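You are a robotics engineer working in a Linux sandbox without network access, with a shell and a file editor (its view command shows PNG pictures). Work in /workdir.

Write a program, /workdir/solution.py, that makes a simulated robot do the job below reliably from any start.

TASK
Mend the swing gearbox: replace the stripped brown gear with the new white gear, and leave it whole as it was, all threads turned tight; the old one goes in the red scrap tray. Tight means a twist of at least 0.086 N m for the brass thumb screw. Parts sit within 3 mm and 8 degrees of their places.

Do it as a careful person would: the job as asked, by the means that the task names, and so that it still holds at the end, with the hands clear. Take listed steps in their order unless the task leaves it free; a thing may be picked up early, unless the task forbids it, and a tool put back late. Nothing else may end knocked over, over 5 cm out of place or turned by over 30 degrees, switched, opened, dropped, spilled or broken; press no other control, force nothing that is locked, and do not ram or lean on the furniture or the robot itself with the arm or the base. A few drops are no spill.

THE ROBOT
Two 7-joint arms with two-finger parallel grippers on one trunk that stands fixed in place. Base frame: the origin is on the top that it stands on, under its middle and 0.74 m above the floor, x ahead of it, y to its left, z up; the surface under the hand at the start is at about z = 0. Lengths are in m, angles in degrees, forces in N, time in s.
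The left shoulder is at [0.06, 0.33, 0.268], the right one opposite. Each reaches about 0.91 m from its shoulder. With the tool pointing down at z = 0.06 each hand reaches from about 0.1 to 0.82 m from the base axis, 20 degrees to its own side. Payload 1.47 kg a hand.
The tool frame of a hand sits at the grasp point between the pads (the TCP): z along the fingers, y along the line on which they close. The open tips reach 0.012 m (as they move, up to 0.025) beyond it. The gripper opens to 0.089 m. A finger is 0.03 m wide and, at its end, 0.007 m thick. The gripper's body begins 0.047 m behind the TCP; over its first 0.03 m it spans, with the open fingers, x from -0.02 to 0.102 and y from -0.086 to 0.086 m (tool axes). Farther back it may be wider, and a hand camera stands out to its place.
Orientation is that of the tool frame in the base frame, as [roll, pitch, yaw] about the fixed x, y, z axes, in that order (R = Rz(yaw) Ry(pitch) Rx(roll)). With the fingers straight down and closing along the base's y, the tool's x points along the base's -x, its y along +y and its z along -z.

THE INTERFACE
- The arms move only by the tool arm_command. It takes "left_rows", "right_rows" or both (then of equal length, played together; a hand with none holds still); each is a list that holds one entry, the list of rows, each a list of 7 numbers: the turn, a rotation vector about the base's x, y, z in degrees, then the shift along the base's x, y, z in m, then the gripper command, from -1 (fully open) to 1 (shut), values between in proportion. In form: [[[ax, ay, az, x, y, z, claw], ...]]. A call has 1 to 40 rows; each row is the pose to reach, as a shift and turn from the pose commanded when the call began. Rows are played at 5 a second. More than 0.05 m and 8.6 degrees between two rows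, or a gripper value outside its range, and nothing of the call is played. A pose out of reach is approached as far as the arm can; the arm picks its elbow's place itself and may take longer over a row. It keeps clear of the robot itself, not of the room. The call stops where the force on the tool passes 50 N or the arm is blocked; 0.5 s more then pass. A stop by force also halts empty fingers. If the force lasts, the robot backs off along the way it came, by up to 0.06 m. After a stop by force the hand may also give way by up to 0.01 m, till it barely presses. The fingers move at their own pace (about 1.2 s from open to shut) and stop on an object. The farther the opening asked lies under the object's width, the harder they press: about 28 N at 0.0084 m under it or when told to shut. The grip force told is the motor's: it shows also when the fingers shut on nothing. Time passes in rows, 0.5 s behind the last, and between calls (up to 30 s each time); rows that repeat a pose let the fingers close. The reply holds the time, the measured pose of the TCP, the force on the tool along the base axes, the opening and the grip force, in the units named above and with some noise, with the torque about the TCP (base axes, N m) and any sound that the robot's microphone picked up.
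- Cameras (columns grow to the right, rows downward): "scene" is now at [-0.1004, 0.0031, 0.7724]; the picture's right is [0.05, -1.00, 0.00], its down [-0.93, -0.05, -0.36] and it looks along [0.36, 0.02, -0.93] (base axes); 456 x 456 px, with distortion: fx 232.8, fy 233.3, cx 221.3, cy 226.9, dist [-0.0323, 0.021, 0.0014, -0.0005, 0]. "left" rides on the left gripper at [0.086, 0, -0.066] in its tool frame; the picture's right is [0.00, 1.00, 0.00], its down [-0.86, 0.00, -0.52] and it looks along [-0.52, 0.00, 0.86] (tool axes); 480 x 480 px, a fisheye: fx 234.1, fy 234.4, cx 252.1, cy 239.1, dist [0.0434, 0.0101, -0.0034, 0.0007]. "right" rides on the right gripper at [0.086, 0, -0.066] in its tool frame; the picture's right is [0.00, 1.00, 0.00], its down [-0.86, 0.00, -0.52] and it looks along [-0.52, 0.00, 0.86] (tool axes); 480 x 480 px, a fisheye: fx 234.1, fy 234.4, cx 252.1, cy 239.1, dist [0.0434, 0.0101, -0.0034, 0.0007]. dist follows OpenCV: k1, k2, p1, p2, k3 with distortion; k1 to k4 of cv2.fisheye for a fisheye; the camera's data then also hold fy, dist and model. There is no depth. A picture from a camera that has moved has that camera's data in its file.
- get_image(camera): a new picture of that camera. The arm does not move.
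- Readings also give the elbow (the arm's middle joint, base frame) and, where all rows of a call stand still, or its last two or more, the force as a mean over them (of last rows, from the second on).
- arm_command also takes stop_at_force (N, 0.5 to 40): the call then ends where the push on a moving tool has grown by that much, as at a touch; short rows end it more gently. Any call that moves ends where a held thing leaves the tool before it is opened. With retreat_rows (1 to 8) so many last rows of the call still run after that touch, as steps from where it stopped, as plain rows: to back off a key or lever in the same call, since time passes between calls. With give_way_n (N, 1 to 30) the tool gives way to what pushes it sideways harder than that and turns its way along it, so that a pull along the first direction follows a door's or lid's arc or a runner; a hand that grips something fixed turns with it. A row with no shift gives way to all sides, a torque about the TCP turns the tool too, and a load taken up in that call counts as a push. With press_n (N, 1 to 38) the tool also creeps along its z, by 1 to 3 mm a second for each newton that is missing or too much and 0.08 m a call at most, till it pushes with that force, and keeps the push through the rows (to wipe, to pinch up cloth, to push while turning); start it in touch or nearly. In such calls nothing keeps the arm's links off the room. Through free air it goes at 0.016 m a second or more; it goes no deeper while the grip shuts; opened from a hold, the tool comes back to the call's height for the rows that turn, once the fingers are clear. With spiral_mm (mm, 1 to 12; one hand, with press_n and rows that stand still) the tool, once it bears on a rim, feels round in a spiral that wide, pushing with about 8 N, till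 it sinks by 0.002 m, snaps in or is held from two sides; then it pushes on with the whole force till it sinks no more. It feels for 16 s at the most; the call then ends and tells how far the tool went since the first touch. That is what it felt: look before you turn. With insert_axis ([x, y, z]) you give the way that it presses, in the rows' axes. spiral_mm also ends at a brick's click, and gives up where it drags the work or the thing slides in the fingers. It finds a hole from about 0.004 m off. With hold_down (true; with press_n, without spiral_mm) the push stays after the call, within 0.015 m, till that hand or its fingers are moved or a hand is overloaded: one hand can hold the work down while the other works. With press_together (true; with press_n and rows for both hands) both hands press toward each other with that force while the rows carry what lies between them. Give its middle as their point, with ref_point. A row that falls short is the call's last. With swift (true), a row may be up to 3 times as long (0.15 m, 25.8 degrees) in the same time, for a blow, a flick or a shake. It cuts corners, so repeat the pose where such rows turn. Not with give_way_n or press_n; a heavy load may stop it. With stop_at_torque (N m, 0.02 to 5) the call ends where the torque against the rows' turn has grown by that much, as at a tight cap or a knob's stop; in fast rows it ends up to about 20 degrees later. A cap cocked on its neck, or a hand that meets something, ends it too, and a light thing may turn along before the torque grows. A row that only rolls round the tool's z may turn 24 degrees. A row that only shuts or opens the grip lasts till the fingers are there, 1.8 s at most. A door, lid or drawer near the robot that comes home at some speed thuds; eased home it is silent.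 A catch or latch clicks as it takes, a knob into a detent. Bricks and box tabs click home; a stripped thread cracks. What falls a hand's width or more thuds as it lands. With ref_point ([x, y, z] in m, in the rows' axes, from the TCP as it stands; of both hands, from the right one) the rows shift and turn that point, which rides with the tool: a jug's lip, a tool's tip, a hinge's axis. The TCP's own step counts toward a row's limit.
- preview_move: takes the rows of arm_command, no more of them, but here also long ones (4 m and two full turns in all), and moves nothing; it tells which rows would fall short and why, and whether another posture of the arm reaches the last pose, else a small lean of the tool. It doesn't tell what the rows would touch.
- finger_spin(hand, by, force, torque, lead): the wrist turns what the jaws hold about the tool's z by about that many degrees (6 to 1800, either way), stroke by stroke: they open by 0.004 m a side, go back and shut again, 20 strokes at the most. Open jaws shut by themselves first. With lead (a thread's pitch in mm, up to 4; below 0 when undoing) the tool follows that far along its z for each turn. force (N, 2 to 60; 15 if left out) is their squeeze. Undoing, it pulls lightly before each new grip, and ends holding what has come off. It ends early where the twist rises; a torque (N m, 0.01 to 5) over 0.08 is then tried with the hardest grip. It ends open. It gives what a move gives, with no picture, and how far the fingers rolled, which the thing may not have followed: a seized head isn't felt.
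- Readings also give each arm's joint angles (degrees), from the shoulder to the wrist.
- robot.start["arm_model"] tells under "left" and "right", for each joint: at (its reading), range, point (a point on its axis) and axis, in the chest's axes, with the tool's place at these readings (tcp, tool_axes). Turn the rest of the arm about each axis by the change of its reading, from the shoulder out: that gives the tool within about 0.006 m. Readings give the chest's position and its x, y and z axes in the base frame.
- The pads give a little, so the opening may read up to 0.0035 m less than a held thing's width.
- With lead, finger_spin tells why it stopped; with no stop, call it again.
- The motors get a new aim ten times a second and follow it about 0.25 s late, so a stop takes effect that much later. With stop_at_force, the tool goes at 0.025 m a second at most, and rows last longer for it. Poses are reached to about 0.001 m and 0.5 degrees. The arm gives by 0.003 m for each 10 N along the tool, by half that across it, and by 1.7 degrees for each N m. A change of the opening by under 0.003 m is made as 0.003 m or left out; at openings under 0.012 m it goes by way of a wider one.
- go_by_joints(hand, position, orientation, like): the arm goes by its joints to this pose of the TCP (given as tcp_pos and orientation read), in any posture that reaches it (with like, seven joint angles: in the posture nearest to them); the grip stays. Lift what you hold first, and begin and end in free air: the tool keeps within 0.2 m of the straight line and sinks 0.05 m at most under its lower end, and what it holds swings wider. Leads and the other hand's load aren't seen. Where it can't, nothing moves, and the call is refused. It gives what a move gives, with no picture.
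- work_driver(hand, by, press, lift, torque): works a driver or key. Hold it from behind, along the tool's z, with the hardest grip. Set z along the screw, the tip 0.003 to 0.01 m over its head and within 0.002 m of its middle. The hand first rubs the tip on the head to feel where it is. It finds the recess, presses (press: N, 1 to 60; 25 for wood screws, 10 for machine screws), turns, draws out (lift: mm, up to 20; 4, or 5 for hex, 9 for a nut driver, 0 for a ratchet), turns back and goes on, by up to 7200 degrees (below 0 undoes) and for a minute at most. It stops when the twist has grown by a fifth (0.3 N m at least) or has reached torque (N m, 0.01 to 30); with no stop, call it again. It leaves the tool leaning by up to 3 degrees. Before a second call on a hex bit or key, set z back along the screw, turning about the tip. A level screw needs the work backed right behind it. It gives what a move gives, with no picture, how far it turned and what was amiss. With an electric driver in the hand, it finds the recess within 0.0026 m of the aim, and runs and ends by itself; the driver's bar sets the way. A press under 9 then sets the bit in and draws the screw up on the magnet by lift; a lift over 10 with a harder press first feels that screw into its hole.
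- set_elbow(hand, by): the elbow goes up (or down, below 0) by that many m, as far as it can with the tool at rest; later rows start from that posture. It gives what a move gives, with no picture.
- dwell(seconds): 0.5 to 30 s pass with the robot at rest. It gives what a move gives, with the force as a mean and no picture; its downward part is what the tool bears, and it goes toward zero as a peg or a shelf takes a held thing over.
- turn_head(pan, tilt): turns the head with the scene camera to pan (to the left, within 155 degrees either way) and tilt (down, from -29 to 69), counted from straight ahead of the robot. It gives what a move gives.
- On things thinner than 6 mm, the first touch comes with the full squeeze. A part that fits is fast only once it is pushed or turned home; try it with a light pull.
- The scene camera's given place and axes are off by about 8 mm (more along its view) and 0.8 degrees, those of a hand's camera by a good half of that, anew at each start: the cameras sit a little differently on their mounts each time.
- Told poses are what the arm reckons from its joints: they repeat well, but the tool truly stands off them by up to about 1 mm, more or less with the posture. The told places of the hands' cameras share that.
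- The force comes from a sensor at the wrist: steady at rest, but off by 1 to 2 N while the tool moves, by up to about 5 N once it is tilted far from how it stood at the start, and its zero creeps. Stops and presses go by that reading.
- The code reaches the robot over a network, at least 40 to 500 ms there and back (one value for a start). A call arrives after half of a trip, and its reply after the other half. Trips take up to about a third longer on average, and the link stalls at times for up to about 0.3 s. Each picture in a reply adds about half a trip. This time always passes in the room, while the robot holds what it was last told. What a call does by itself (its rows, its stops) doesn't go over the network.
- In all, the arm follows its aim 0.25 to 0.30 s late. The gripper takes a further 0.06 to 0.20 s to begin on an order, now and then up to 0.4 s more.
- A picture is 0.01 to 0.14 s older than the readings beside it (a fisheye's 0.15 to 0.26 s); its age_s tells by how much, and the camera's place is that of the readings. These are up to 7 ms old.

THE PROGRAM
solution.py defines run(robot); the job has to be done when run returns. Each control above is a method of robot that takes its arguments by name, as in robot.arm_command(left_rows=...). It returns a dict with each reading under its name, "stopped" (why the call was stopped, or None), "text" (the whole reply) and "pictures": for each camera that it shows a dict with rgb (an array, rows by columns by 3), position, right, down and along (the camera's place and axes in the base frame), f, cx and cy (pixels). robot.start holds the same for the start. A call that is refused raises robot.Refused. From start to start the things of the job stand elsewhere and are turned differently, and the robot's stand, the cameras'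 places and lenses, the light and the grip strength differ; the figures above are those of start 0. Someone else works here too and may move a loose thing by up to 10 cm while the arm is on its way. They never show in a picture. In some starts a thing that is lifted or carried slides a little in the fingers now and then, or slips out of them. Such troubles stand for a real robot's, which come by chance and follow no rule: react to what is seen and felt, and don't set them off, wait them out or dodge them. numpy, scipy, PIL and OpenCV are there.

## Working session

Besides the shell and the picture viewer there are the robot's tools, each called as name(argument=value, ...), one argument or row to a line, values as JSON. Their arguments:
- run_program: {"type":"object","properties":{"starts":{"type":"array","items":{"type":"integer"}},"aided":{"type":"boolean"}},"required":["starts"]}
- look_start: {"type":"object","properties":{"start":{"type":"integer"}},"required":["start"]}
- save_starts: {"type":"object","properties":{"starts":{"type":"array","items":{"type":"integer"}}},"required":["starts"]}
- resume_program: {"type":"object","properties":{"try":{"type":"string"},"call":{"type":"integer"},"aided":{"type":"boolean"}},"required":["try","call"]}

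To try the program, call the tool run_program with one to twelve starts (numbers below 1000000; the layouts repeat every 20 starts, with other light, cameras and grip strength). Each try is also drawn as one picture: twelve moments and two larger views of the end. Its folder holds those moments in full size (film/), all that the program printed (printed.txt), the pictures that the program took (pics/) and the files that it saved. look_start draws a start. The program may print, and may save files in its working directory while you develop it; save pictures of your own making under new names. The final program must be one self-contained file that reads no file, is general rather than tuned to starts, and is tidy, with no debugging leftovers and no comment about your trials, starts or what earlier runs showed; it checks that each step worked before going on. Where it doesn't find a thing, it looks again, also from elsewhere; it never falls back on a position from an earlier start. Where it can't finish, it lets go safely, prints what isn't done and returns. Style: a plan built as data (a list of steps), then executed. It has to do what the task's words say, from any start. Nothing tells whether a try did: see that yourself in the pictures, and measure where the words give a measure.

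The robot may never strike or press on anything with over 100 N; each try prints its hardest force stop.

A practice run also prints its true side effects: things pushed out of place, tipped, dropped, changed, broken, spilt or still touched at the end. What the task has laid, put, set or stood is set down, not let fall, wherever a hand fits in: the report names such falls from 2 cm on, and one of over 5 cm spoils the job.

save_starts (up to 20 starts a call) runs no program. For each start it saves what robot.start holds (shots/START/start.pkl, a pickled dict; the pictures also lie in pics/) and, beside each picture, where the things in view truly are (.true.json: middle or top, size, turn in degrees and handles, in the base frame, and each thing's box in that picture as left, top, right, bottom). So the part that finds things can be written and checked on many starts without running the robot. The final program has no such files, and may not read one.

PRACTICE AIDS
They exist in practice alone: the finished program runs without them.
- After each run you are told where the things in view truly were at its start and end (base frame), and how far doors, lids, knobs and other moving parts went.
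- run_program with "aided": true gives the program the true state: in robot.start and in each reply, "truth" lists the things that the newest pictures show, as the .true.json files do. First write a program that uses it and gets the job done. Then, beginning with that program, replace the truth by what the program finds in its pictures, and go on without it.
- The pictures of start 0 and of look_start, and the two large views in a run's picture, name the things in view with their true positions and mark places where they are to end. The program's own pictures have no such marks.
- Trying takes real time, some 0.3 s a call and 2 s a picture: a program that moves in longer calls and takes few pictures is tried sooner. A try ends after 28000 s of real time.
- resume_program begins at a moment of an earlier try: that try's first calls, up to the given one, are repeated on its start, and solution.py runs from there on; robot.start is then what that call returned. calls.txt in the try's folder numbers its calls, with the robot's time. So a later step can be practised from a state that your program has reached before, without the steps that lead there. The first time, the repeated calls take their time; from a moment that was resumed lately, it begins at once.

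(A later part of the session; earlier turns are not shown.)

```bash
cd /workdir; ls; ls dev runs; cat dev/lib.py; cat dev/view.py
```

```text
dev
pics
runs
shots
solution.py
start0
v
dev:
a1.py
e1.py
e2.py
e3.py
e4.py
e5.py
e6.py
e7.py
lib.py
mk.sh
view.py

runs:
002_start5
003_start5
004_start5
005_start5
006_start5
007_start5
008_start5
009_start17
010_start0
011_start10
011_start18
011_start19
011_start2
011_start3
011_start5
011_start6
011_start8
import numpy as np, cv2, pickle, time
from scipy.spatial.transform import Rotation as Rot

DOWN = Rot.from_euler('xyz', [180, 0, 180], degrees=True)
def ori(yaw=0, pitch=0, roll=0):
    return Rot.from_euler('z', yaw, degrees=True) * Rot.from_euler('y', -pitch, degrees=True) * Rot.from_euler('x', roll, degrees=True) * DOWN
def claw(w):
    return float(np.clip(1 - 2 * w / 0.089, -1, 1))
SHOTS = []
class Arm:
    def __init__(s, robot, side):
        s.r, s.side = robot, side
        s.last = robot.start
        s.sync(); s.aim, s.aimR = s.p, s.R
        s.c = claw(s.width)
    @property
    def pos(s): return np.array(s.last[s.side + '_tcp_pos'])
    @property
    def rot(s): return Rot.from_euler('xyz', s.last[s.side + '_orientation'], degrees=True)
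    @property
    def width(s): return s.last[s.side + '_grip_width']
    @property
    def force(s): return np.array(s.last[s.side + '_wrist_force'])
    @property
    def torque(s): return np.array(s.last[s.side + '_wrist_torque'])
    def sync(s):
        s.p, s.R = s.pos, s.rot
    def show(s, tag=''):
        l = s.last
        extra = [x[:110] for x in l['text'].split('\n') if not x.startswith(('stops so far', 'left_', 'right_', 'chest', 'head', 't:', 'right joints', 'left joints'))]
        print(tag, 't', l['t'], 'cmd', np.round(s.p, 4), 'pos', s.pos, l[s.side + '_orientation'], 'F', s.force, 'T', s.torque, 'w', s.width, 'gf', l[s.side + '_gripper_force'], extra, flush=True)
    def go(s, p=None, R=None, w=None, step=0.03, astep=8, hold=0, tag=None, **kw):
        p = s.aim if p is None else np.array(p, float)
        R = s.aimR if R is None else R
        if w is not None: s.c = claw(w)
        d = p - s.p; rv = (R * s.R.inv()).as_rotvec(degrees=True)
        n = max(1, int(np.ceil(max(np.linalg.norm(d) / step, np.linalg.norm(rv) / astep))))
        fr = [(i + 1) / n for i in range(n)] + [1.0] * hold
        done = 0
        while fr:
            part, fr = fr[:40], fr[40:]
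            rows = [[*(rv * (f - done)), *(d * (f - done)), s.c] for f in part]
            rows = [[float(x) for x in r] for r in rows]
            s.last = s.r.arm_command(**{s.side + '_rows': [rows]}, **kw)
            done = part[-1]
            if s.last['stopped']: break
        if s.last['stopped'] or 'press_n' in kw or 'give_way_n' in kw: s.sync()
        else:
            s.p, s.R = p, R
            if np.linalg.norm(s.force) < 2.5:
                s.p = p + 0.5 * (s.pos - p)
                s.R = Rot.from_rotvec(0.5 * (s.rot * R.inv()).as_rotvec()) * R
        s.aim, s.aimR = (s.pos if s.last['stopped'] or 'press_n' in kw else p), R
        if s.last['stopped'] and 'as was asked' not in s.last['stopped'] and tag is None: tag = 'STOP'
        if tag is not None: s.show(tag)
        return s.last
    def settle(s, p):
        for i in range(5):
            s.go(p, step=0.005)
            if np.linalg.norm((s.pos - p)[:2]) < 0.0003: break
    def path(s, way, **kw):
        rows = []
        for p, R, w in way:
            rows.append([float(x) for x in (*(R * s.R.inv()).as_rotvec(degrees=True), *(p - s.p), claw(w))])
        s.last = s.r.arm_command(**{s.side + '_rows': [rows]}, **kw)
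        s.c = claw(way[-1][2])
        if s.last['stopped']: s.sync(); s.aim, s.aimR = s.p, s.R
        else: s.p, s.R = way[-1][:2]; s.aim, s.aimR = s.p, s.R
        return s.last
    def by(s, d, **kw): return s.go(s.aim + np.array(d), **kw)
    def call(s, name, tag=None, **kw):
        s.last = getattr(s.r, name)(**kw); s.sync(); s.aim = s.p
        if tag is not None: s.show(tag)
        return s.last
    def snap(s, name, cam=None):
        cam = cam or s.side
        r = s.r.get_image(camera=cam)
        pic = r['pictures'][cam]
        pickle.dump({**s.last, **r}, open(f'{name}.pkl', 'wb'))
        s.shot = r
        return pic
def truth(r, name):
    return [t for t in r.get('truth', []) if t['name'] == name and 'centre' in t]
CAMT = np.array([0.086, 0, -0.066]); CAMA = np.array([-0.517, 0, 0.856])
def look_pose(target, dist, R):
    cam = np.array(target) - dist * R.apply(CAMA)
    return cam - R.apply(CAMT)

def tell(r, *names):
    for t in r.get('truth', []):
        if 'centre' in t and (not names or any(n in t['name'] for n in names)): print('   TRUE', t['name'], t['centre'], t['size'], t['yaw'], t['tilt'], t['foot_top_z'])
import pickle, cv2, numpy as np, sys
def load(f):
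    r = pickle.load(open(f, 'rb'))
    return r, list(r['pictures'].values())[0]
def project(pic, P):
    d = np.asarray(P, float) - pic['position']
    x, y, z = d @ pic['right'], d @ pic['down'], d @ pic['along']
    k = pic['dist']
    if pic['model'] == 'fisheye':
        r = np.hypot(x, y); th = np.arctan2(r, z); t2 = th * th
        s = th * (1 + t2 * (k[0] + t2 * (k[1] + t2 * (k[2] + t2 * k[3])))) / np.maximum(r, 1e-12)
        u, v = x * s, y * s
    else:
        x, y = x / z, y / z; r2 = x * x + y * y; g = 1 + r2 * (k[0] + r2 * (k[1] + r2 * k[4]))
        u = x * g + 2 * k[2] * x * y + k[3] * (r2 + 2 * x * x); v = y * g + k[2] * (r2 + 2 * y * y) + 2 * k[3] * x * y
    return np.stack([pic['cx'] + pic['f'] * u, pic['cy'] + pic['fy'] * v], -1)
def plane(pic, c, e1, e2, w, h, res):
    a = (np.arange(int(w / res)) + .5) * res - w / 2; b = (np.arange(int(h / res)) + .5) * res - h / 2
    P = np.array(c) + a[None, :, None] * np.array(e1) + b[:, None, None] * np.array(e2)
    uv = project(pic, P).astype(np.float32)
    return cv2.remap(pic['rgb'], uv[..., 0], uv[..., 1], cv2.INTER_CUBIC)
def save(name, im): cv2.imwrite(name, np.ascontiguousarray(im[:, :, ::-1]))
def grid(ims, n):
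    while len(ims) % n: ims = ims + [np.zeros_like(ims[0])]
    return np.vstack([np.hstack(ims[i:i + n]) for i in range(0, len(ims), n)])
def crop(pic, P, half=80, s=4):
    u, v = project(pic, P)
    M = np.array([[s, 0, s * (half - u)], [0, s, s * (half - v)]], float)
    return cv2.warpAffine(pic['rgb'], M, (2 * half * s, 2 * half * s), flags=cv2.INTER_CUBIC)
```

```bash
cd /workdir; cat dev/a1.py
```

```text
TIP = 0.0253
class Lost(Exception): pass
def run(robot):
    try: job(robot)
    except Lost as e: print('LOST', e)
def job(robot):
    L, A = Arm(robot, 'left'), Arm(robot, 'right')
    L.go([0.22, 0.50, 0.35])
    A.call('go_by_joints', hand='right', position=[0.30, -0.2, 0.27], orientation=[180, 0, 90], like=[28, -40, 0, 145, 0, 70, -60]); A.aimR = ori(-90)
    n = [0]
    def snap(name):
        n[0] += 1; A.snap(f'{n[0]:03d}_{name}'); return A.shot
    def find(name, near=None):
        ts = truth(A.shot, name)
        if near is not None: ts.sort(key=lambda t: np.linalg.norm(np.array(t['centre']) - near))
        return ts[0] if ts else None
    snap('survey')
    G = np.array(find('black swing knob')['centre']) * [1, 1, 0]
    Z = lambda z: np.array([0, 0, z])
    W = ori(-90)
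    def inhand(name, tag):
        snap(tag); t = find(name, A.pos)
        print('  INHAND', tag, 't', A.last['t'], None if t is None else (np.round((np.array(t['centre']) - A.pos) * 1000, 1).tolist(), t['yaw'], t['tilt']), 'w', A.width, 'gf', A.last['right_gripper_force'])
        if A.width < 0.005:
            A.go([*A.aim[:2], 0.2], w=0.08); snap('lost'); tell(A.shot, name)
            raise Lost(f'{name} at {tag}')
    def carry(to, z, name, tag, R=W):
        A.go([*A.aim[:2], max(z, A.aim[2])]); A.go([*to[:2], z], R); inhand(name, tag)
    def touch(depth, tag, f=2.5):
        A.by([0, 0, -depth], step=0.001, stop_at_force=f, tag=tag)
    for j, (yaw, f) in enumerate(((-90, 0), (-90, 0.06), (-135, 0.02), (-45, 0.02), (0, 0), (0, 0.05))):
        R = ori(yaw); A.go(G + Z(0.147) - R.apply([f, 0, 0]), R, hold=1); snap(f'cal{j}')
    # knob
    A.go(G + Z(0.16), W, w=0.034); A.settle(G + Z(0.145)); A.go(G + Z(0.0965 + TIP), step=0.005); A.settle(A.aim); snap('knob_pre')
    A.go(w=0, hold=1, tag='knob grip'); inhand('black swing knob', 'knob_grip')
    for i in range(8):
        A.by([0, 0, 0.003], step=0.001, tag='pull')
        if A.force[2] > -2: break
    A.go(G + Z(0.15)); inhand('black swing knob', 'knob_up')
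    wg = np.array(find('white gear')['centre']) if find('white gear') else np.array(truth(robot.start, 'white gear')[0]['centre'])
    spots = [G + [dx, dy, 0] for dx, dy in ((0.06, -0.145), (-0.04, -0.15), (-0.03, -0.22), (-0.12, -0.03), (-0.11, 0.06))]
    spots = [s for s in spots if np.linalg.norm((s - wg)[:2]) > 0.075 and np.linalg.norm(s[:2] - [0.06, -0.33]) > 0.21]
    cspot, kspot = spots[0], spots[1]
    carry(kspot, 0.15, 'black swing knob', 'knob_carried'); A.go(kspot + Z(0.035)); touch(0.02, 'knob down'); A.go(w=0.034, hold=1); A.by(Z(0.04)); snap('knob_set')
    A.go([*A.aim[:2], 0.15])
    az = np.degrees(np.arctan2(G[1] + 0.33, G[0] + 0.04 - 0.06))
    lo, hi = -130, az - 25
    holes = {}
    def arc(p0, p1, a0, a1, w, step=22):
        k = int(np.ceil(abs(a1 - a0) / step))
        return [(p0 + (p1 - p0) * (i + 1) / k, ori(a0 + (a1 - a0) * (i + 1) / k), w) for i in range(k)]
    for sgn in (-1, 1):
        S = G + [0.04 * sgn, 0, 0]
        A.go(S + Z(0.15), W, w=0.028); A.go(S + Z(0.0835 + TIP), step=0.005); A.settle(A.aim); snap('screw_pre')
        p = A.aim.copy(); yaw = -90; turned = 0
        f0 = A.force
        for stroke in range(22):
            q = p + Z(0.0008 * (hi - lo) / 360)
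            way = [(A.aim, ori(yaw), 0.028)] + arc(A.aim, p, yaw, lo, 0.028) + [(p, ori(lo), 0.028), (p, ori(lo), 0.0)] + arc(p, q, lo, hi, 0.0) + [(q + Z(0.0015 if turned > 1600 else 0), ori(hi), 0.0)] * (3 if turned > 1600 else 1)
            A.path(way); yaw = hi; p = q; turned += hi - lo
            print('  stroke', stroke, 't', A.last['t'], turned, 'dz', round((A.pos[2] - p[2]) * 1000, 1), np.round((A.pos - p)[:2] * 1000, 1), np.round(A.force - f0, 1), A.torque, A.width, A.last['stopped'])
            if turned - (hi - lo) > 1600 and A.force[2] - f0[2] > -1.5: break
            A.aim = p
        A.by(Z(0.01), step=0.002, tag='screw out'); A.go(S + Z(0.15)); inhand('brass thumb screw', 'screw_up')
        b = np.array(find('screw block')['centre']) if find('screw block') else G + [0.045, -0.235, 0]
        H = b * [1, 1, 0] + [0, -0.022 * sgn, 0]
        carry(H, 0.15, 'brass thumb screw', 'screw_carried')
        A.go(H + Z(0.08)); snap('block'); A.go(H + Z(0.066)); A.settle(A.aim); inhand('brass thumb screw', 'screw_over_block')
        touch(0.02, 'screw down')
        if A.pos[2] > 0.056: A.go(hold=2, press_n=8, spiral_mm=4, tag='spiral')
        holes[sgn] = A.pos
        A.go(w=0.03, hold=1); A.by(Z(0.03)); snap('screw_set'); tell(A.shot, 'thumb', 'block'); A.go([*A.aim[:2], 0.15])
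    # cover
    A.go(G + Z(0.15), W, w=0.036); snap('cover_top'); A.go(G + Z(0.0762 + TIP), step=0.005); A.settle(A.aim); snap('cover_pre')
    A.go(w=0, hold=1, tag='cover grip'); inhand('cream gearbox cover', 'cover_grip')
    A.go(G + Z(0.145), step=0.005); inhand('cream gearbox cover', 'cover_up')
    carry(cspot, 0.145, 'cream gearbox cover', 'cover_carried'); A.go(cspot + Z(0.04)); touch(0.02, 'cover down'); A.go(w=0.036, hold=1); A.by(Z(0.04)); snap('cover_set')
    A.go([*A.aim[:2], 0.15])
    # old gear
    A.go(G + Z(0.15), W, w=0.024); snap('open_top'); A.go(G + Z(0.0725 + TIP), step=0.005); A.settle(A.aim); snap('brown_pre')
    A.go(w=0, hold=1, tag='brown grip'); inhand('stripped brown gear', 'brown_grip')
    A.by(Z(0.004), step=0.001, tag='lift'); A.by(Z(0.004), step=0.001, tag='lift')
    A.go(G + Z(0.162), step=0.005); inhand('stripped brown gear', 'brown_up')
    T = np.array((find('red scrap tray') or truth(robot.start, 'red scrap tray')[0])['centre']) * [1, 1, 0]
    RT = W if T[0] > 0.25 else ori(-20)
    carry(T, 0.162, 'stripped brown gear', 'brown_carried', RT); A.go(T + Z(0.06)); touch(0.02, 'brown down'); A.go(w=0.026, hold=1); A.by(Z(0.04)); snap('brown_set')
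    A.go([*A.aim[:2], 0.16]); A.go(G + Z(0.15), W); snap('empty'); A.go(G + Z(0.147) + [0, -0.05, 0]); snap('empty2')
    # new gear
    RW = W if wg[1] < G[1] - 0.2 or abs(wg[0] - G[0]) > 0.09 else ori(0 if wg[0] < G[0] else -150)
    A.go([*wg[:2], 0.16], RW, w=0.03); snap('white_far'); wg = np.array(find('white gear')['centre']) * [1, 1, 0]
    A.go(wg + Z(0.16)); A.go(wg + Z(0.08)); snap('white_near'); A.go(wg + Z(0.0165 + TIP), step=0.005); A.settle(A.aim); snap('white_pre')
    A.go(w=0, hold=1, tag='white grip'); inhand('white gear', 'white_grip')
    carry(G, 0.162, 'white gear', 'white_carried')
    A.go(G + Z(0.153)); A.settle(A.aim); inhand('white gear', 'white_over')
    touch(0.06, 'white down')
    if A.pos[2] > 0.13:
        A.go(hold=2, press_n=6, spiral_mm=4, tag='spiral'); touch(0.06, 'white down')
    inhand('white gear', 'white_in'); A.go(w=0.024, hold=1); A.go(G + Z(0.15), step=0.01); snap('white_set'); tell(A.shot, 'gear')
    # cover back
    A.go(cspot + Z(0.15), W, w=0.04); snap('cover_far'); c = np.array(find('cream gearbox cover')['centre']) * [1, 1, 0] + [0, 0.013, 0]
    A.go(c + Z(0.07)); snap('cover_near'); A.go(c + Z(0.0042 + TIP), step=0.005); A.settle(A.aim); A.go(w=0, hold=1, tag='cover grip'); inhand('cream gearbox cover', 'cover_grip2')
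    carry(G, 0.145, 'cream gearbox cover', 'cover_carried2'); A.settle(G + Z(0.14)); touch(0.045, 'cover down')
    if A.pos[2] > 0.105:
        A.go(hold=2, press_n=6, spiral_mm=4, tag='spiral'); touch(0.04, 'cover down')
    inhand('cream gearbox cover', 'cover_in'); A.go(w=0.036, hold=1); A.go(G + Z(0.15), step=0.01); snap('cover_on'); tell(A.shot, 'cover')
    for sgn in (1, -1):
        S = G + [0.04 * sgn, 0, 0]
        A.go([*holes[sgn][:2], 0.15], W, w=0.03); snap('screw_far'); H = np.array(find('brass thumb screw', holes[sgn])['centre']) * [1, 1, 0]
        A.go(H + Z(0.08)); snap('screw_near'); A.go(H + Z(0.0265 + TIP), step=0.005); A.settle(A.aim); A.go(w=0, hold=1, tag='screw grip'); inhand('brass thumb screw', 'screw_grip2')
        A.by(Z(0.012), step=0.003)
        carry(S, 0.15, 'brass thumb screw', 'screw_carried2'); A.go(S + Z(0.122)); A.settle(A.aim); inhand('brass thumb screw', 'screw_over')
        touch(0.015, 'screw down')
        if A.pos[2] > 0.1155: A.go(hold=2, press_n=6, spiral_mm=3, tag='spiral')
        inhand('brass thumb screw', 'screw_in')
        p = np.array([*S[:2], A.pos[2]]); yaw = -90; turned = 0; f0 = A.force; t0 = A.torque; A.go(p, R=W)
        a0 = -90
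        for stroke in range(24):
            q = p - Z(0.0008 * (a0 - lo) / 360)
            A.path(arc(p - Z(0.001), q - Z(0.001), a0, lo, 0.0, 10 if turned < 1500 else 5), stop_at_torque=0.08)
            yaw = (A.rot * DOWN.inv()).as_euler('zyx', degrees=True)[0]; turned += a0 - yaw
            print('  in', stroke, 't', A.last['t'], round(turned), 'z', A.pos[2], np.round((A.pos - p)[:2] * 1000, 1), np.round(A.force - f0, 1), A.torque, A.width, (A.last['stopped'] or '')[:90], A.last.get('heard'))
            if A.last['stopped']: break
            p = np.array([*p[:2], A.pos[2]])
            A.path([(p, ori(lo), 0.0), (p, ori(lo), 0.028)] + arc(p, p, lo, hi, 0.028) + [(p, ori(hi), 0.028), (p, ori(hi), 0.0)]); a0 = hi
        if sgn == 1:
            for i in range(10):
                yaw -= 4; A.go(R=ori(yaw)); ts = [robot.dwell(seconds=0.5)['right_wrist_torque'][2] for k in range(2)] + [robot.dwell(seconds=2)['right_wrist_torque'][2]]
                print('    twist', round(yaw), A.last['right_orientation'], A.torque[2], ts, A.force, A.width, A.last.get('heard'))
            snap('tw'); tell(A.shot, 'thumb')
        else:
            snap('tw'); tell(A.shot, 'thumb')
            A.go(w=0.028, hold=1); A.go(R=ori(-40))
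            for tq in (0.12, 0.2):
                A.call('finger_spin', tag='fspin', hand='right', by=90, force=60, torque=tq, lead=0.8); print(A.last['text'].split('head pan')[1]); snap('tw'); tell(A.shot, 'thumb')
        A.go(w=0.028, hold=1); A.go(S + Z(0.15), step=0.01); A.go(R=W); snap('screw_tight'); tell(A.shot, 'thumb', 'cover')
    A.go(kspot + Z(0.15), W, w=0.036); snap('knob_far'); c = np.array(find('black swing knob')['centre']) * [1, 1, 0]
    A.go(c + Z(0.07)); snap('knob_near'); A.go(c + Z(0.0015 + TIP), step=0.005); A.settle(A.aim); A.go(w=0, hold=1, tag='knob grip'); inhand('black swing knob', 'knob_grip2')
    carry(G, 0.15, 'black swing knob', 'knob_carried2'); A.settle(G + Z(0.138)); touch(0.02, 'knob down')
    inhand('black swing knob', 'knob_touch')
    if A.pos[2] > 0.131: A.go(hold=2, press_n=10, spiral_mm=3, tag='spiral')
    f0 = A.force
    for i in range(14):
        f = A.force - f0
        A.by(np.array([f[0] * 0.00018, f[1] * 0.00018, -0.001]), step=0.002, hold=2, tag='push')
        if A.force[2] > 30: break
    A.go(A.pos, hold=2, tag='relax'); A.by(Z(0.002), hold=2, tag='pulltest'); A.by(Z(-0.002))
    inhand('black swing knob', 'knob_in'); A.go(A.pos); A.go(w=0.034, hold=1); A.go(G + Z(0.16), step=0.01); snap('done'); tell(A.shot, 'swing knob', 'thumb', 'cover', 'gear')
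    A.go(G + Z(0.146), w=0, hold=1); touch(0.01, 'knob top'); A.go(hold=12, press_n=35, tag='press'); A.go(G + Z(0.146)); touch(0.01, 'knob top'); A.go(G + Z(0.18)); snap('done2'); tell(A.shot, 'swing knob')
```

```bash
cd /workdir; for s in 2 19; do echo "=== $s"; grep -nE "twist|fspin|TRUE brass|^  in " runs/011_start$s/printed.txt | cut -c1-220 | tail -60; done
```

```text
=== 2
90:  in 0 t 422.6 40 z 0.1148 [0.2 0.1] [-0.5  0.4 -0.9] [-0.05  0.01 -0.01] 0.018  None
91:  in 1 t 430.1 180 z 0.115 [-0.1  0. ] [-1.6 -0.8  2.6] [0.06 0.05 0.  ] 0.0177  None
92:  in 2 t 437.6 320 z 0.1153 [-0.1  0.1] [-1.  -0.7  2.4] [-0.03  0.07  0.  ] 0.018  None
93:  in 3 t 445.3 460 z 0.1154 [-0.2  0. ] [-1.7 -0.8  2.3] [0.04 0.03 0.01] 0.018  None
94:  in 4 t 452.9 600 z 0.1152 [-0.1  0.1] [-1.5 -0.3  2.7] [0.   0.01 0.01] 0.018  None
95:  in 5 t 460.7 740 z 0.1154 [-0.2 -0.5] [-1.3  0.   2.5] [-0.04  0.09  0.01] 0.0177  None
96:  in 6 t 468.4 880 z 0.1152 [ 0.  -0.1] [-1.  -1.   2.5] [0.03 0.09 0.01] 0.0177  None
97:  in 7 t 476.2 1020 z 0.1152 [0.2 0. ] [-1.6 -0.5  2.3] [-0.02  0.05  0.  ] 0.018  None
98:  in 8 t 483.9 1160 z 0.1155 [ 0.1 -0.1] [-1.2 -0.9  3. ] [-0.05  0.07  0.01] 0.018  None
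99:  in 9 t 491.4 1300 z 0.1155 [-0.1 -0.2] [-1.  -1.1  2.1] [-0.01  0.1   0.01] 0.018  None
100:  in 10 t 498.9 1440 z 0.1155 [-0.1 -0.1] [-1.1 -1.1  2.5] [0.01 0.07 0.  ] 0.0177  None
101:  in 11 t 506.6 1580 z 0.1154 [-0.1 -0.1] [-1.  -0.5  2.4] [-0.03  0.09 -0.01] 0.0177  None
102:  in 12 t 517.2 1720 z 0.1153 [-0.6 -0.8] [-1.  -0.7  2. ] [0.01 0.07 0.01] 0.018  None
103:  in 13 t 527.7 1860 z 0.1155 [-0.1 -0.2] [-1.  -0.7  2.6] [-0.01  0.12  0.02] 0.018  None
104:  in 14 t 538.2 2000 z 0.1156 [-0.1 -0.1] [-1.4 -0.6  2.2] [-0.03  0.05  0.01] 0.0177  None
105:  in 15 t 545.5 2054 z 0.1159 [-0.2 -0.1] [-0.5  0.2  0.3] [-0.01  0.03 -0.07] 0.0177 stopped in row 13 (right hand): the torque grew by the amount asked; the commanded pose is None
106:    twist -48 [-180.0, 0.0, 132.5] 0.11 [0.02, 0.04, 0.04] [ 0.7 -0.1  0.5] 0.0177 None
107:    twist -52 [-180.0, 0.0, 128.3] 0.12 [0.05, 0.04, 0.04] [0.4 0.3 0.9] 0.0177 None
108:    twist -56 [-180.0, 0.0, 124.2] 0.14 [0.05, 0.01, 0.08] [0.3 0.3 0.8] 0.0177 None
109:    twist -60 [-180.0, 0.0, 119.8] 0.17 [0.06, 0.06, 0.04] [-0.1  0.   1. ] 0.0177 None
110:    twist -64 [179.9, -0.1, 115.9] 0.16 [0.07, 0.07, 0.06] [1.1 2.9 1. ] 0.018 None
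111:    twist -68 [179.8, -0.2, 111.8] 0.16 [0.06, 0.07, 0.05] [0.7 0.1 0.9] 0.018 None
112:    twist -72 [-180.0, 0.1, 107.9] 0.12 [0.06, 0.06, 0.04] [0.9 0.7 0.5] 0.018 None
113:    twist -76 [-180.0, 0.1, 103.9] 0.14 [0.06, 0.05, 0.02] [0.6 0.  1. ] 0.018 None
114:    twist -80 [180.0, 0.1, 99.8] 0.1 [0.07, 0.03, 0.03] [-0.6 -0.7  1.9] 0.0177 None
115:    twist -84 [180.0, 0.1, 96.2] 0.17 [0.04, 0.1, 0.07] [0.4 0.2 1. ] 0.0177 None
116:   TRUE brass thumb screw [0.369, -0.333, 0.024] [0.018, 0.018, 0.028] 106.0 0 [0.01, 0.038]
117:   TRUE brass thumb screw [0.363, -0.12, 0.081] [0.018, 0.018, 0.028] -161.0 0 [0.067, 0.095]
119:   TRUE brass thumb screw [0.369, -0.333, 0.024] [0.018, 0.018, 0.028] 106.0 0 [0.01, 0.038]
120:   TRUE brass thumb screw [0.363, -0.12, 0.081] [0.018, 0.018, 0.028] -161.0 0 [0.067, 0.095]
127:  in 0 t 638.4 40 z 0.1129 [-0.2 -0.2] [-1.5 -2.4  2.9] [-0.04  0.08  0.01] 0.0177  None
128:  in 1 t 646.0 180 z 0.1126 [-0.6 -1. ] [-3.5 -3.3  4.7] [-0.13  0.19  0.01] 0.0177  None
129:  in 2 t 653.3 319 z 0.1126 [-0.4 -0.7] [-3.6 -3.1  4.1] [-0.16  0.09  0.01] 0.018  None
130:  in 3 t 660.8 459 z 0.112 [-0.3 -0.2] [-0.9 -2.6  0.5] [-0.02  0.06  0.  ] 0.018  None
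131:  in 4 t 668.4 598 z 0.1116 [-0.4 -0.5] [-3.1 -3.6  4.1] [-0.14  0.15  0.01] 0.018  None
132:  in 5 t 676.2 738 z 0.111 [-0.7 -1. ] [-3.9 -2.8  3.8] [-0.06  0.21  0.02] 0.0177  None
133:  in 6 t 683.9 878 z 0.1103 [-0.3 -0.6] [-3.8 -3.9  4.2] [-0.03  0.11  0.01] 0.0177  None
134:  in 7 t 691.4 1017 z 0.1102 [-0.2 -0.3] [-1.3 -3.6  3.6] [-0.03  0.08  0.  ] 0.018  None
135:  in 8 t 699.2 1157 z 0.1099 [-0.3 -0.4] [-1.1 -3.9  3.7] [0.   0.17 0.01] 0.018  None
136:  in 9 t 706.8 1297 z 0.11 [-0.5 -0.6] [-3.9 -3.2  4.3] [-0.21  0.04  0.01] 0.018  None
137:  in 10 t 714.7 1436 z 0.1099 [-0.2 -0.4] [-4.5 -3.1  4.8] [-0.03  0.16  0.02] 0.0177  None
138:  in 11 t 722.2 1576 z 0.1095 [-0.4 -0.7] [-3.5 -4.   4. ] [0.01 0.07 0.02] 0.0177  None
139:  in 12 t 732.7 1715 z 0.1093 [-0.3 -0.7] [-1.4 -2.5  3.1] [-0.12  0.05  0.02] 0.018  None
140:  in 13 t 743.2 1855 z 0.1087 [-0.3 -0.2] [-0.1 -4.8  3.3] [0.03 0.13 0.01] 0.018  None
141:  in 14 t 753.4 1994 z 0.1083 [-0.3 -0.3] [-1.7 -2.7  3.3] [-0.04  0.02  0.01] 0.018  None
142:  in 15 t 759.9 2019 z 0.1082 [-0.  -0.3] [-0.2 -0.1 -0.3] [ 0.08  0.02 -0.02] 0.0177 stopped in row 6 (right hand): the torque grew by the amount asked; the commanded pose is  None
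143:   TRUE brass thumb screw [0.283, -0.12, 0.081] [0.018, 0.018, 0.028] -114.0 0 [0.067, 0.095]
144:   TRUE brass thumb screw [0.363, -0.12, 0.081] [0.018, 0.018, 0.028] -161.0 0 [0.067, 0.095]
145:fspin t 776.3 cmd [ 0.2831 -0.1207  0.1078] pos [ 0.2831 -0.1207  0.1078] [-179.9, 0.1, 125.4] F [0.1 0.  0.5] T [-0.01  0.02  0.  ] w 0.0267 gf 0.0 ['fingers rolled: 2.0', 'strokes: 2', 'stopped: the twist at the wr
149:stopped: the twist at the wrist rose to the torque asked for
150:   TRUE brass thumb screw [0.283, -0.12, 0.081] [0.018, 0.018, 0.028] -130.0 0 [0.067, 0.095]
151:   TRUE brass thumb screw [0.363, -0.12, 0.081] [0.018, 0.018, 0.028] -161.0 0 [0.067, 0.095]
152:fspin t 789.3 cmd [ 0.2831 -0.1208  0.1077] pos [ 0.2831 -0.1208  0.1077] [-180.0, 0.1, 121.1] F [ 0.6 -0.2  0.8] T [0.03 0.08 0.  ] w 0.0267 gf 0.0 ['fingers rolled: 2.0', 'strokes: 2', 'stopped: the twist at the wr
156:stopped: the twist at the wrist rose to the torque asked for
157:   TRUE brass thumb screw [0.283, -0.12, 0.081] [0.018, 0.018, 0.028] -133.0 0 [0.067, 0.095]
158:   TRUE brass thumb screw [0.363, -0.12, 0.081] [0.018, 0.018, 0.028] -161.0 0 [0.067, 0.095]
160:   TRUE brass thumb screw [0.283, -0.12, 0.081] [0.018, 0.018, 0.028] -133.0 0 [0.067, 0.095]
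161:   TRUE brass thumb screw [0.363, -0.12, 0.081] [0.018, 0.018, 0.028] -161.0 0 [0.067, 0.095]
186:   TRUE brass thumb screw [0.283, -0.12, 0.081] [0.018, 0.018, 0.028] -133.0 0 [0.067, 0.095]
187:   TRUE brass thumb screw [0.363, -0.12, 0.081] [0.018, 0.018, 0.028] -161.0 0 [0.067, 0.095]
=== 19
93:  in 1 t 403.1 173 z 0.1133 [-0.8 -0.6] [-3.2 -0.7  3.7] [0.   0.01 0.03] 0.0175  None
94:  in 2 t 410.8 305 z 0.1128 [-0.3 -0.1] [-3.2 -0.5  3.2] [-0.04  0.05  0.03] 0.0179  None
95:  in 3 t 418.1 438 z 0.1126 [-0.5 -0.5] [-3.4 -0.4  4.3] [-0.01  0.19  0.04] 0.0179  None
96:  in 4 t 425.5 571 z 0.1126 [-0.6 -0.2] [-3.3  0.5  3.8] [-0.08  0.03  0.03] 0.0179  None
97:  in 5 t 432.9 704 z 0.1127 [-0.6 -0.5] [-3.1 -0.2  3.9] [0.   0.04 0.04] 0.0179  None
98:  in 6 t 440.2 837 z 0.1121 [-0.4 -0.2] [-3.5 -1.1  3.8] [-0.03 -0.01  0.03] 0.0179  None
99:  in 7 t 447.6 970 z 0.1118 [-0.5 -0.1] [-2.9 -1.2  4. ] [0.03 0.   0.02] 0.0179  None
100:  in 8 t 455.0 1103 z 0.1117 [-0.6 -0.4] [-3.1 -0.7  4.1] [-0.03  0.04  0.02] 0.0179  None
101:  in 9 t 462.2 1235 z 0.1117 [-0.7 -0.5] [-3.3 -0.7  3.9] [0.06 0.01 0.02] 0.0179  None
102:  in 10 t 469.8 1368 z 0.1115 [-0.1 -0.4] [-3.  -0.3  3.5] [-0.02  0.01  0.02] 0.0175  None
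103:  in 11 t 477.0 1501 z 0.1108 [-0.5 -0.4] [-3.1 -0.3  4. ] [0.02 0.   0.03] 0.0175  None
104:  in 12 t 486.6 1634 z 0.1103 [-0.4 -0.3] [-3.1 -0.9  4. ] [0.05 0.03 0.02] 0.0175  None
105:  in 13 t 496.4 1767 z 0.1101 [-0.8 -0.6] [-3.7 -1.2  4.3] [-0.02 -0.05  0.03] 0.0175  None
106:  in 14 t 506.5 1900 z 0.1097 [-0.4 -0.3] [-3.2 -0.5  4.2] [0.   0.   0.03] 0.0179  None
107:  in 15 t 515.8 2009 z 0.1099 [-0.6 -0.3] [-0.5 -0.1  1.3] [ 0.05  0.06 -0.05] 0.0179 stopped in row 24 (right hand): the torque grew by the amount asked; the commanded pose is None
108:    twist -111 [180.0, 0.1, 69.7] 0.12 [0.04, -0.03, 0.09] [-0.4 -0.2  1. ] 0.0179 None
109:    twist -115 [-180.0, 0.1, 65.5] 0.19 [0.02, 0.08, -0.06] [0.6 0.1 0.4] 0.0179 None
110:    twist -119 [-180.0, 0.0, 61.5] 0.15 [0.02, 0.04, 0.01] [-0.9  0.2  1. ] 0.0179 None
111:    twist -123 [-179.9, 0.1, 57.7] 0.17 [0.07, 0.04, 0.02] [-2.7  0.   0.8] 0.0179 None
112:    twist -127 [-179.9, 0.0, 53.4] 0.12 [0.08, 0.06, 0.03] [-0.6  3.   0.4] 0.0179 None
113:    twist -131 [-179.8, -0.1, 49.6] 0.11 [0.08, 0.06, 0.0] [-0.7  0.7  0.5] 0.0175 None
114:    twist -135 [179.9, 0.1, 45.5] 0.13 [0.08, 0.07, 0.03] [-2.9 -0.3  1.5] 0.0175 None
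115:    twist -139 [-179.9, 0.2, 41.4] 0.18 [0.09, 0.03, 0.07] [-2.3  3.   0.3] 0.0179 None
116:    twist -143 [-179.9, -0.1, 37.7] 0.16 [0.07, 0.11, 0.02] [-3.5 -0.8  1.2] 0.0179 None
117:    twist -147 [-179.6, 0.0, 33.5] 0.15 [0.07, 0.06, 0.0] [-2.1  3.4  0.6] 0.0179 None
118:   TRUE brass thumb screw [0.369, -0.384, 0.024] [0.018, 0.018, 0.028] 144.0 0 [0.01, 0.038]
119:   TRUE brass thumb screw [0.363, -0.17, 0.081] [0.018, 0.018, 0.028] -78.0 0 [0.067, 0.095]
121:   TRUE brass thumb screw [0.369, -0.384, 0.024] [0.018, 0.018, 0.028] 144.0 0 [0.01, 0.038]
122:   TRUE brass thumb screw [0.363, -0.17, 0.081] [0.018, 0.018, 0.028] -78.0 0 [0.067, 0.095]
129:  in 0 t 600.4 40 z 0.1147 [-0.3  0. ] [ 0.1 -0.1 -0.3] [0.09 0.02 0.03] 0.0175  None
130:  in 1 t 607.8 173 z 0.1148 [-0.7 -0.3] [-0.6 -0.9  3. ] [-0.02  0.04  0.03] 0.0175  None
131:  in 2 t 615.3 305 z 0.1149 [-0.4  0. ] [-1.1 -0.4  3. ] [0.03 0.02 0.05] 0.0175  None
132:  in 3 t 622.5 438 z 0.1153 [-0.3  0.3] [-1.6 -0.3  3.4] [ 0.01 -0.04  0.03] 0.0179  None
133:  in 4 t 630.1 571 z 0.1153 [-0.3  0.3] [-0.9 -0.5  3.1] [0.02 0.04 0.04] 0.0179  None
134:  in 5 t 637.5 704 z 0.1153 [-0.7 -0.1] [ 0.  -1.2  3.3] [0.   0.03 0.04] 0.0179  None
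135:  in 6 t 644.8 836 z 0.1154 [-0.4 -0.3] [ 0.3 -4.8  4.2] [-0.01  0.01  0.04] 0.0179  None
136:  in 7 t 652.2 969 z 0.1152 [-0.4  0. ] [-0.5 -1.   2.9] [-0.06  0.01  0.04] 0.0179  None
137:  in 8 t 659.4 1102 z 0.1154 [-0.1  0.2] [-0.3 -0.9  3.1] [0.   0.06 0.04] 0.0179  None
138:  in 9 t 666.6 1235 z 0.1154 [-0.3  0.2] [-0.3 -1.3  2.8] [0.   0.05 0.05] 0.0179  None
139:  in 10 t 674.2 1368 z 0.1155 [-0.3  0.2] [-0.2 -1.4  2.8] [-0.01  0.04  0.04] 0.0175  None
140:  in 11 t 681.5 1501 z 0.1153 [-0.3  0. ] [-0.7 -1.1  2.7] [0.   0.02 0.04] 0.0175  None
141:  in 12 t 691.6 1634 z 0.1153 [-0.1  0.3] [-0.8 -0.9  3.2] [-0.03 -0.01  0.04] 0.0175  None
142:  in 13 t 701.7 1766 z 0.1153 [-0.2  0.2] [-0.4  0.4  3.2] [0.01 0.09 0.04] 0.0175  None
143:  in 14 t 711.8 1899 z 0.1154 [-0.1  0.4] [-0.8 -0.5  3.9] [0.09 0.06 0.03] 0.0179  None
144:  in 15 t 721.8 2032 z 0.1155 [-0.3 -0.1] [-0.9 -1.5  3.2] [0.06 0.01 0.04] 0.0179  None
145:  in 16 t 728.0 2059 z 0.1161 [-0.2 -0.2] [0.9 0.7 0.5] [-0.09  0.09  0.05] 0.0179 stopped in row 7 (right hand): the torque grew by the amount asked; the commanded pose is  None
146:   TRUE brass thumb screw [0.283, -0.17, 0.081] [0.018, 0.018, 0.028] -116.0 0 [0.067, 0.095]
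147:   TRUE brass thumb screw [0.363, -0.17, 0.081] [0.018, 0.018, 0.028] -78.0 0 [0.067, 0.095]
148:fspin t 743.7 cmd [ 0.2828 -0.1702  0.1158] pos [ 0.2828 -0.1702  0.1158] [180.0, 0.2, 133.3] F [ 0.2 -0.4  0.4] T [0.03 0.03 0.04] w 0.0276 gf 0.1 ['fingers rolled: 1.0', 'strokes: 2', 'stopped: the twist at the wri
152:stopped: the twist at the wrist rose to the torque asked for
153:   TRUE brass thumb screw [0.283, -0.17, 0.081] [0.018, 0.018, 0.028] -124.0 0 [0.067, 0.095]
154:   TRUE brass thumb screw [0.363, -0.17, 0.081] [0.018, 0.018, 0.028] -78.0 0 [0.067, 0.095]
155:fspin t 757.1 cmd [ 0.283  -0.1701  0.1153] pos [ 0.283  -0.1701  0.1153] [180.0, 0.2, 124.2] F [ 0.3 -0.5  0.5] T [0.06 0.04 0.03] w 0.0276 gf 0.0 ['fingers rolled: 2.0', 'strokes: 2', 'stopped: the twist at the wri
159:stopped: the twist at the wrist rose to the torque asked for
160:   TRUE brass thumb screw [0.283, -0.17, 0.081] [0.018, 0.018, 0.028] -132.0 0 [0.067, 0.095]
161:   TRUE brass thumb screw [0.363, -0.17, 0.081] [0.018, 0.018, 0.028] -78.0 0 [0.067, 0.095]
163:   TRUE brass thumb screw [0.283, -0.17, 0.081] [0.018, 0.018, 0.028] -132.0 0 [0.067, 0.095]
164:   TRUE brass thumb screw [0.363, -0.17, 0.081] [0.018, 0.018, 0.028] -78.0 0 [0.067, 0.095]
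189:   TRUE brass thumb screw [0.283, -0.17, 0.081] [0.018, 0.018, 0.028] -132.0 0 [0.067, 0.095]
190:   TRUE brass thumb screw [0.363, -0.17, 0.081] [0.018, 0.018, 0.028] -78.0 0 [0.067, 0.095]
```

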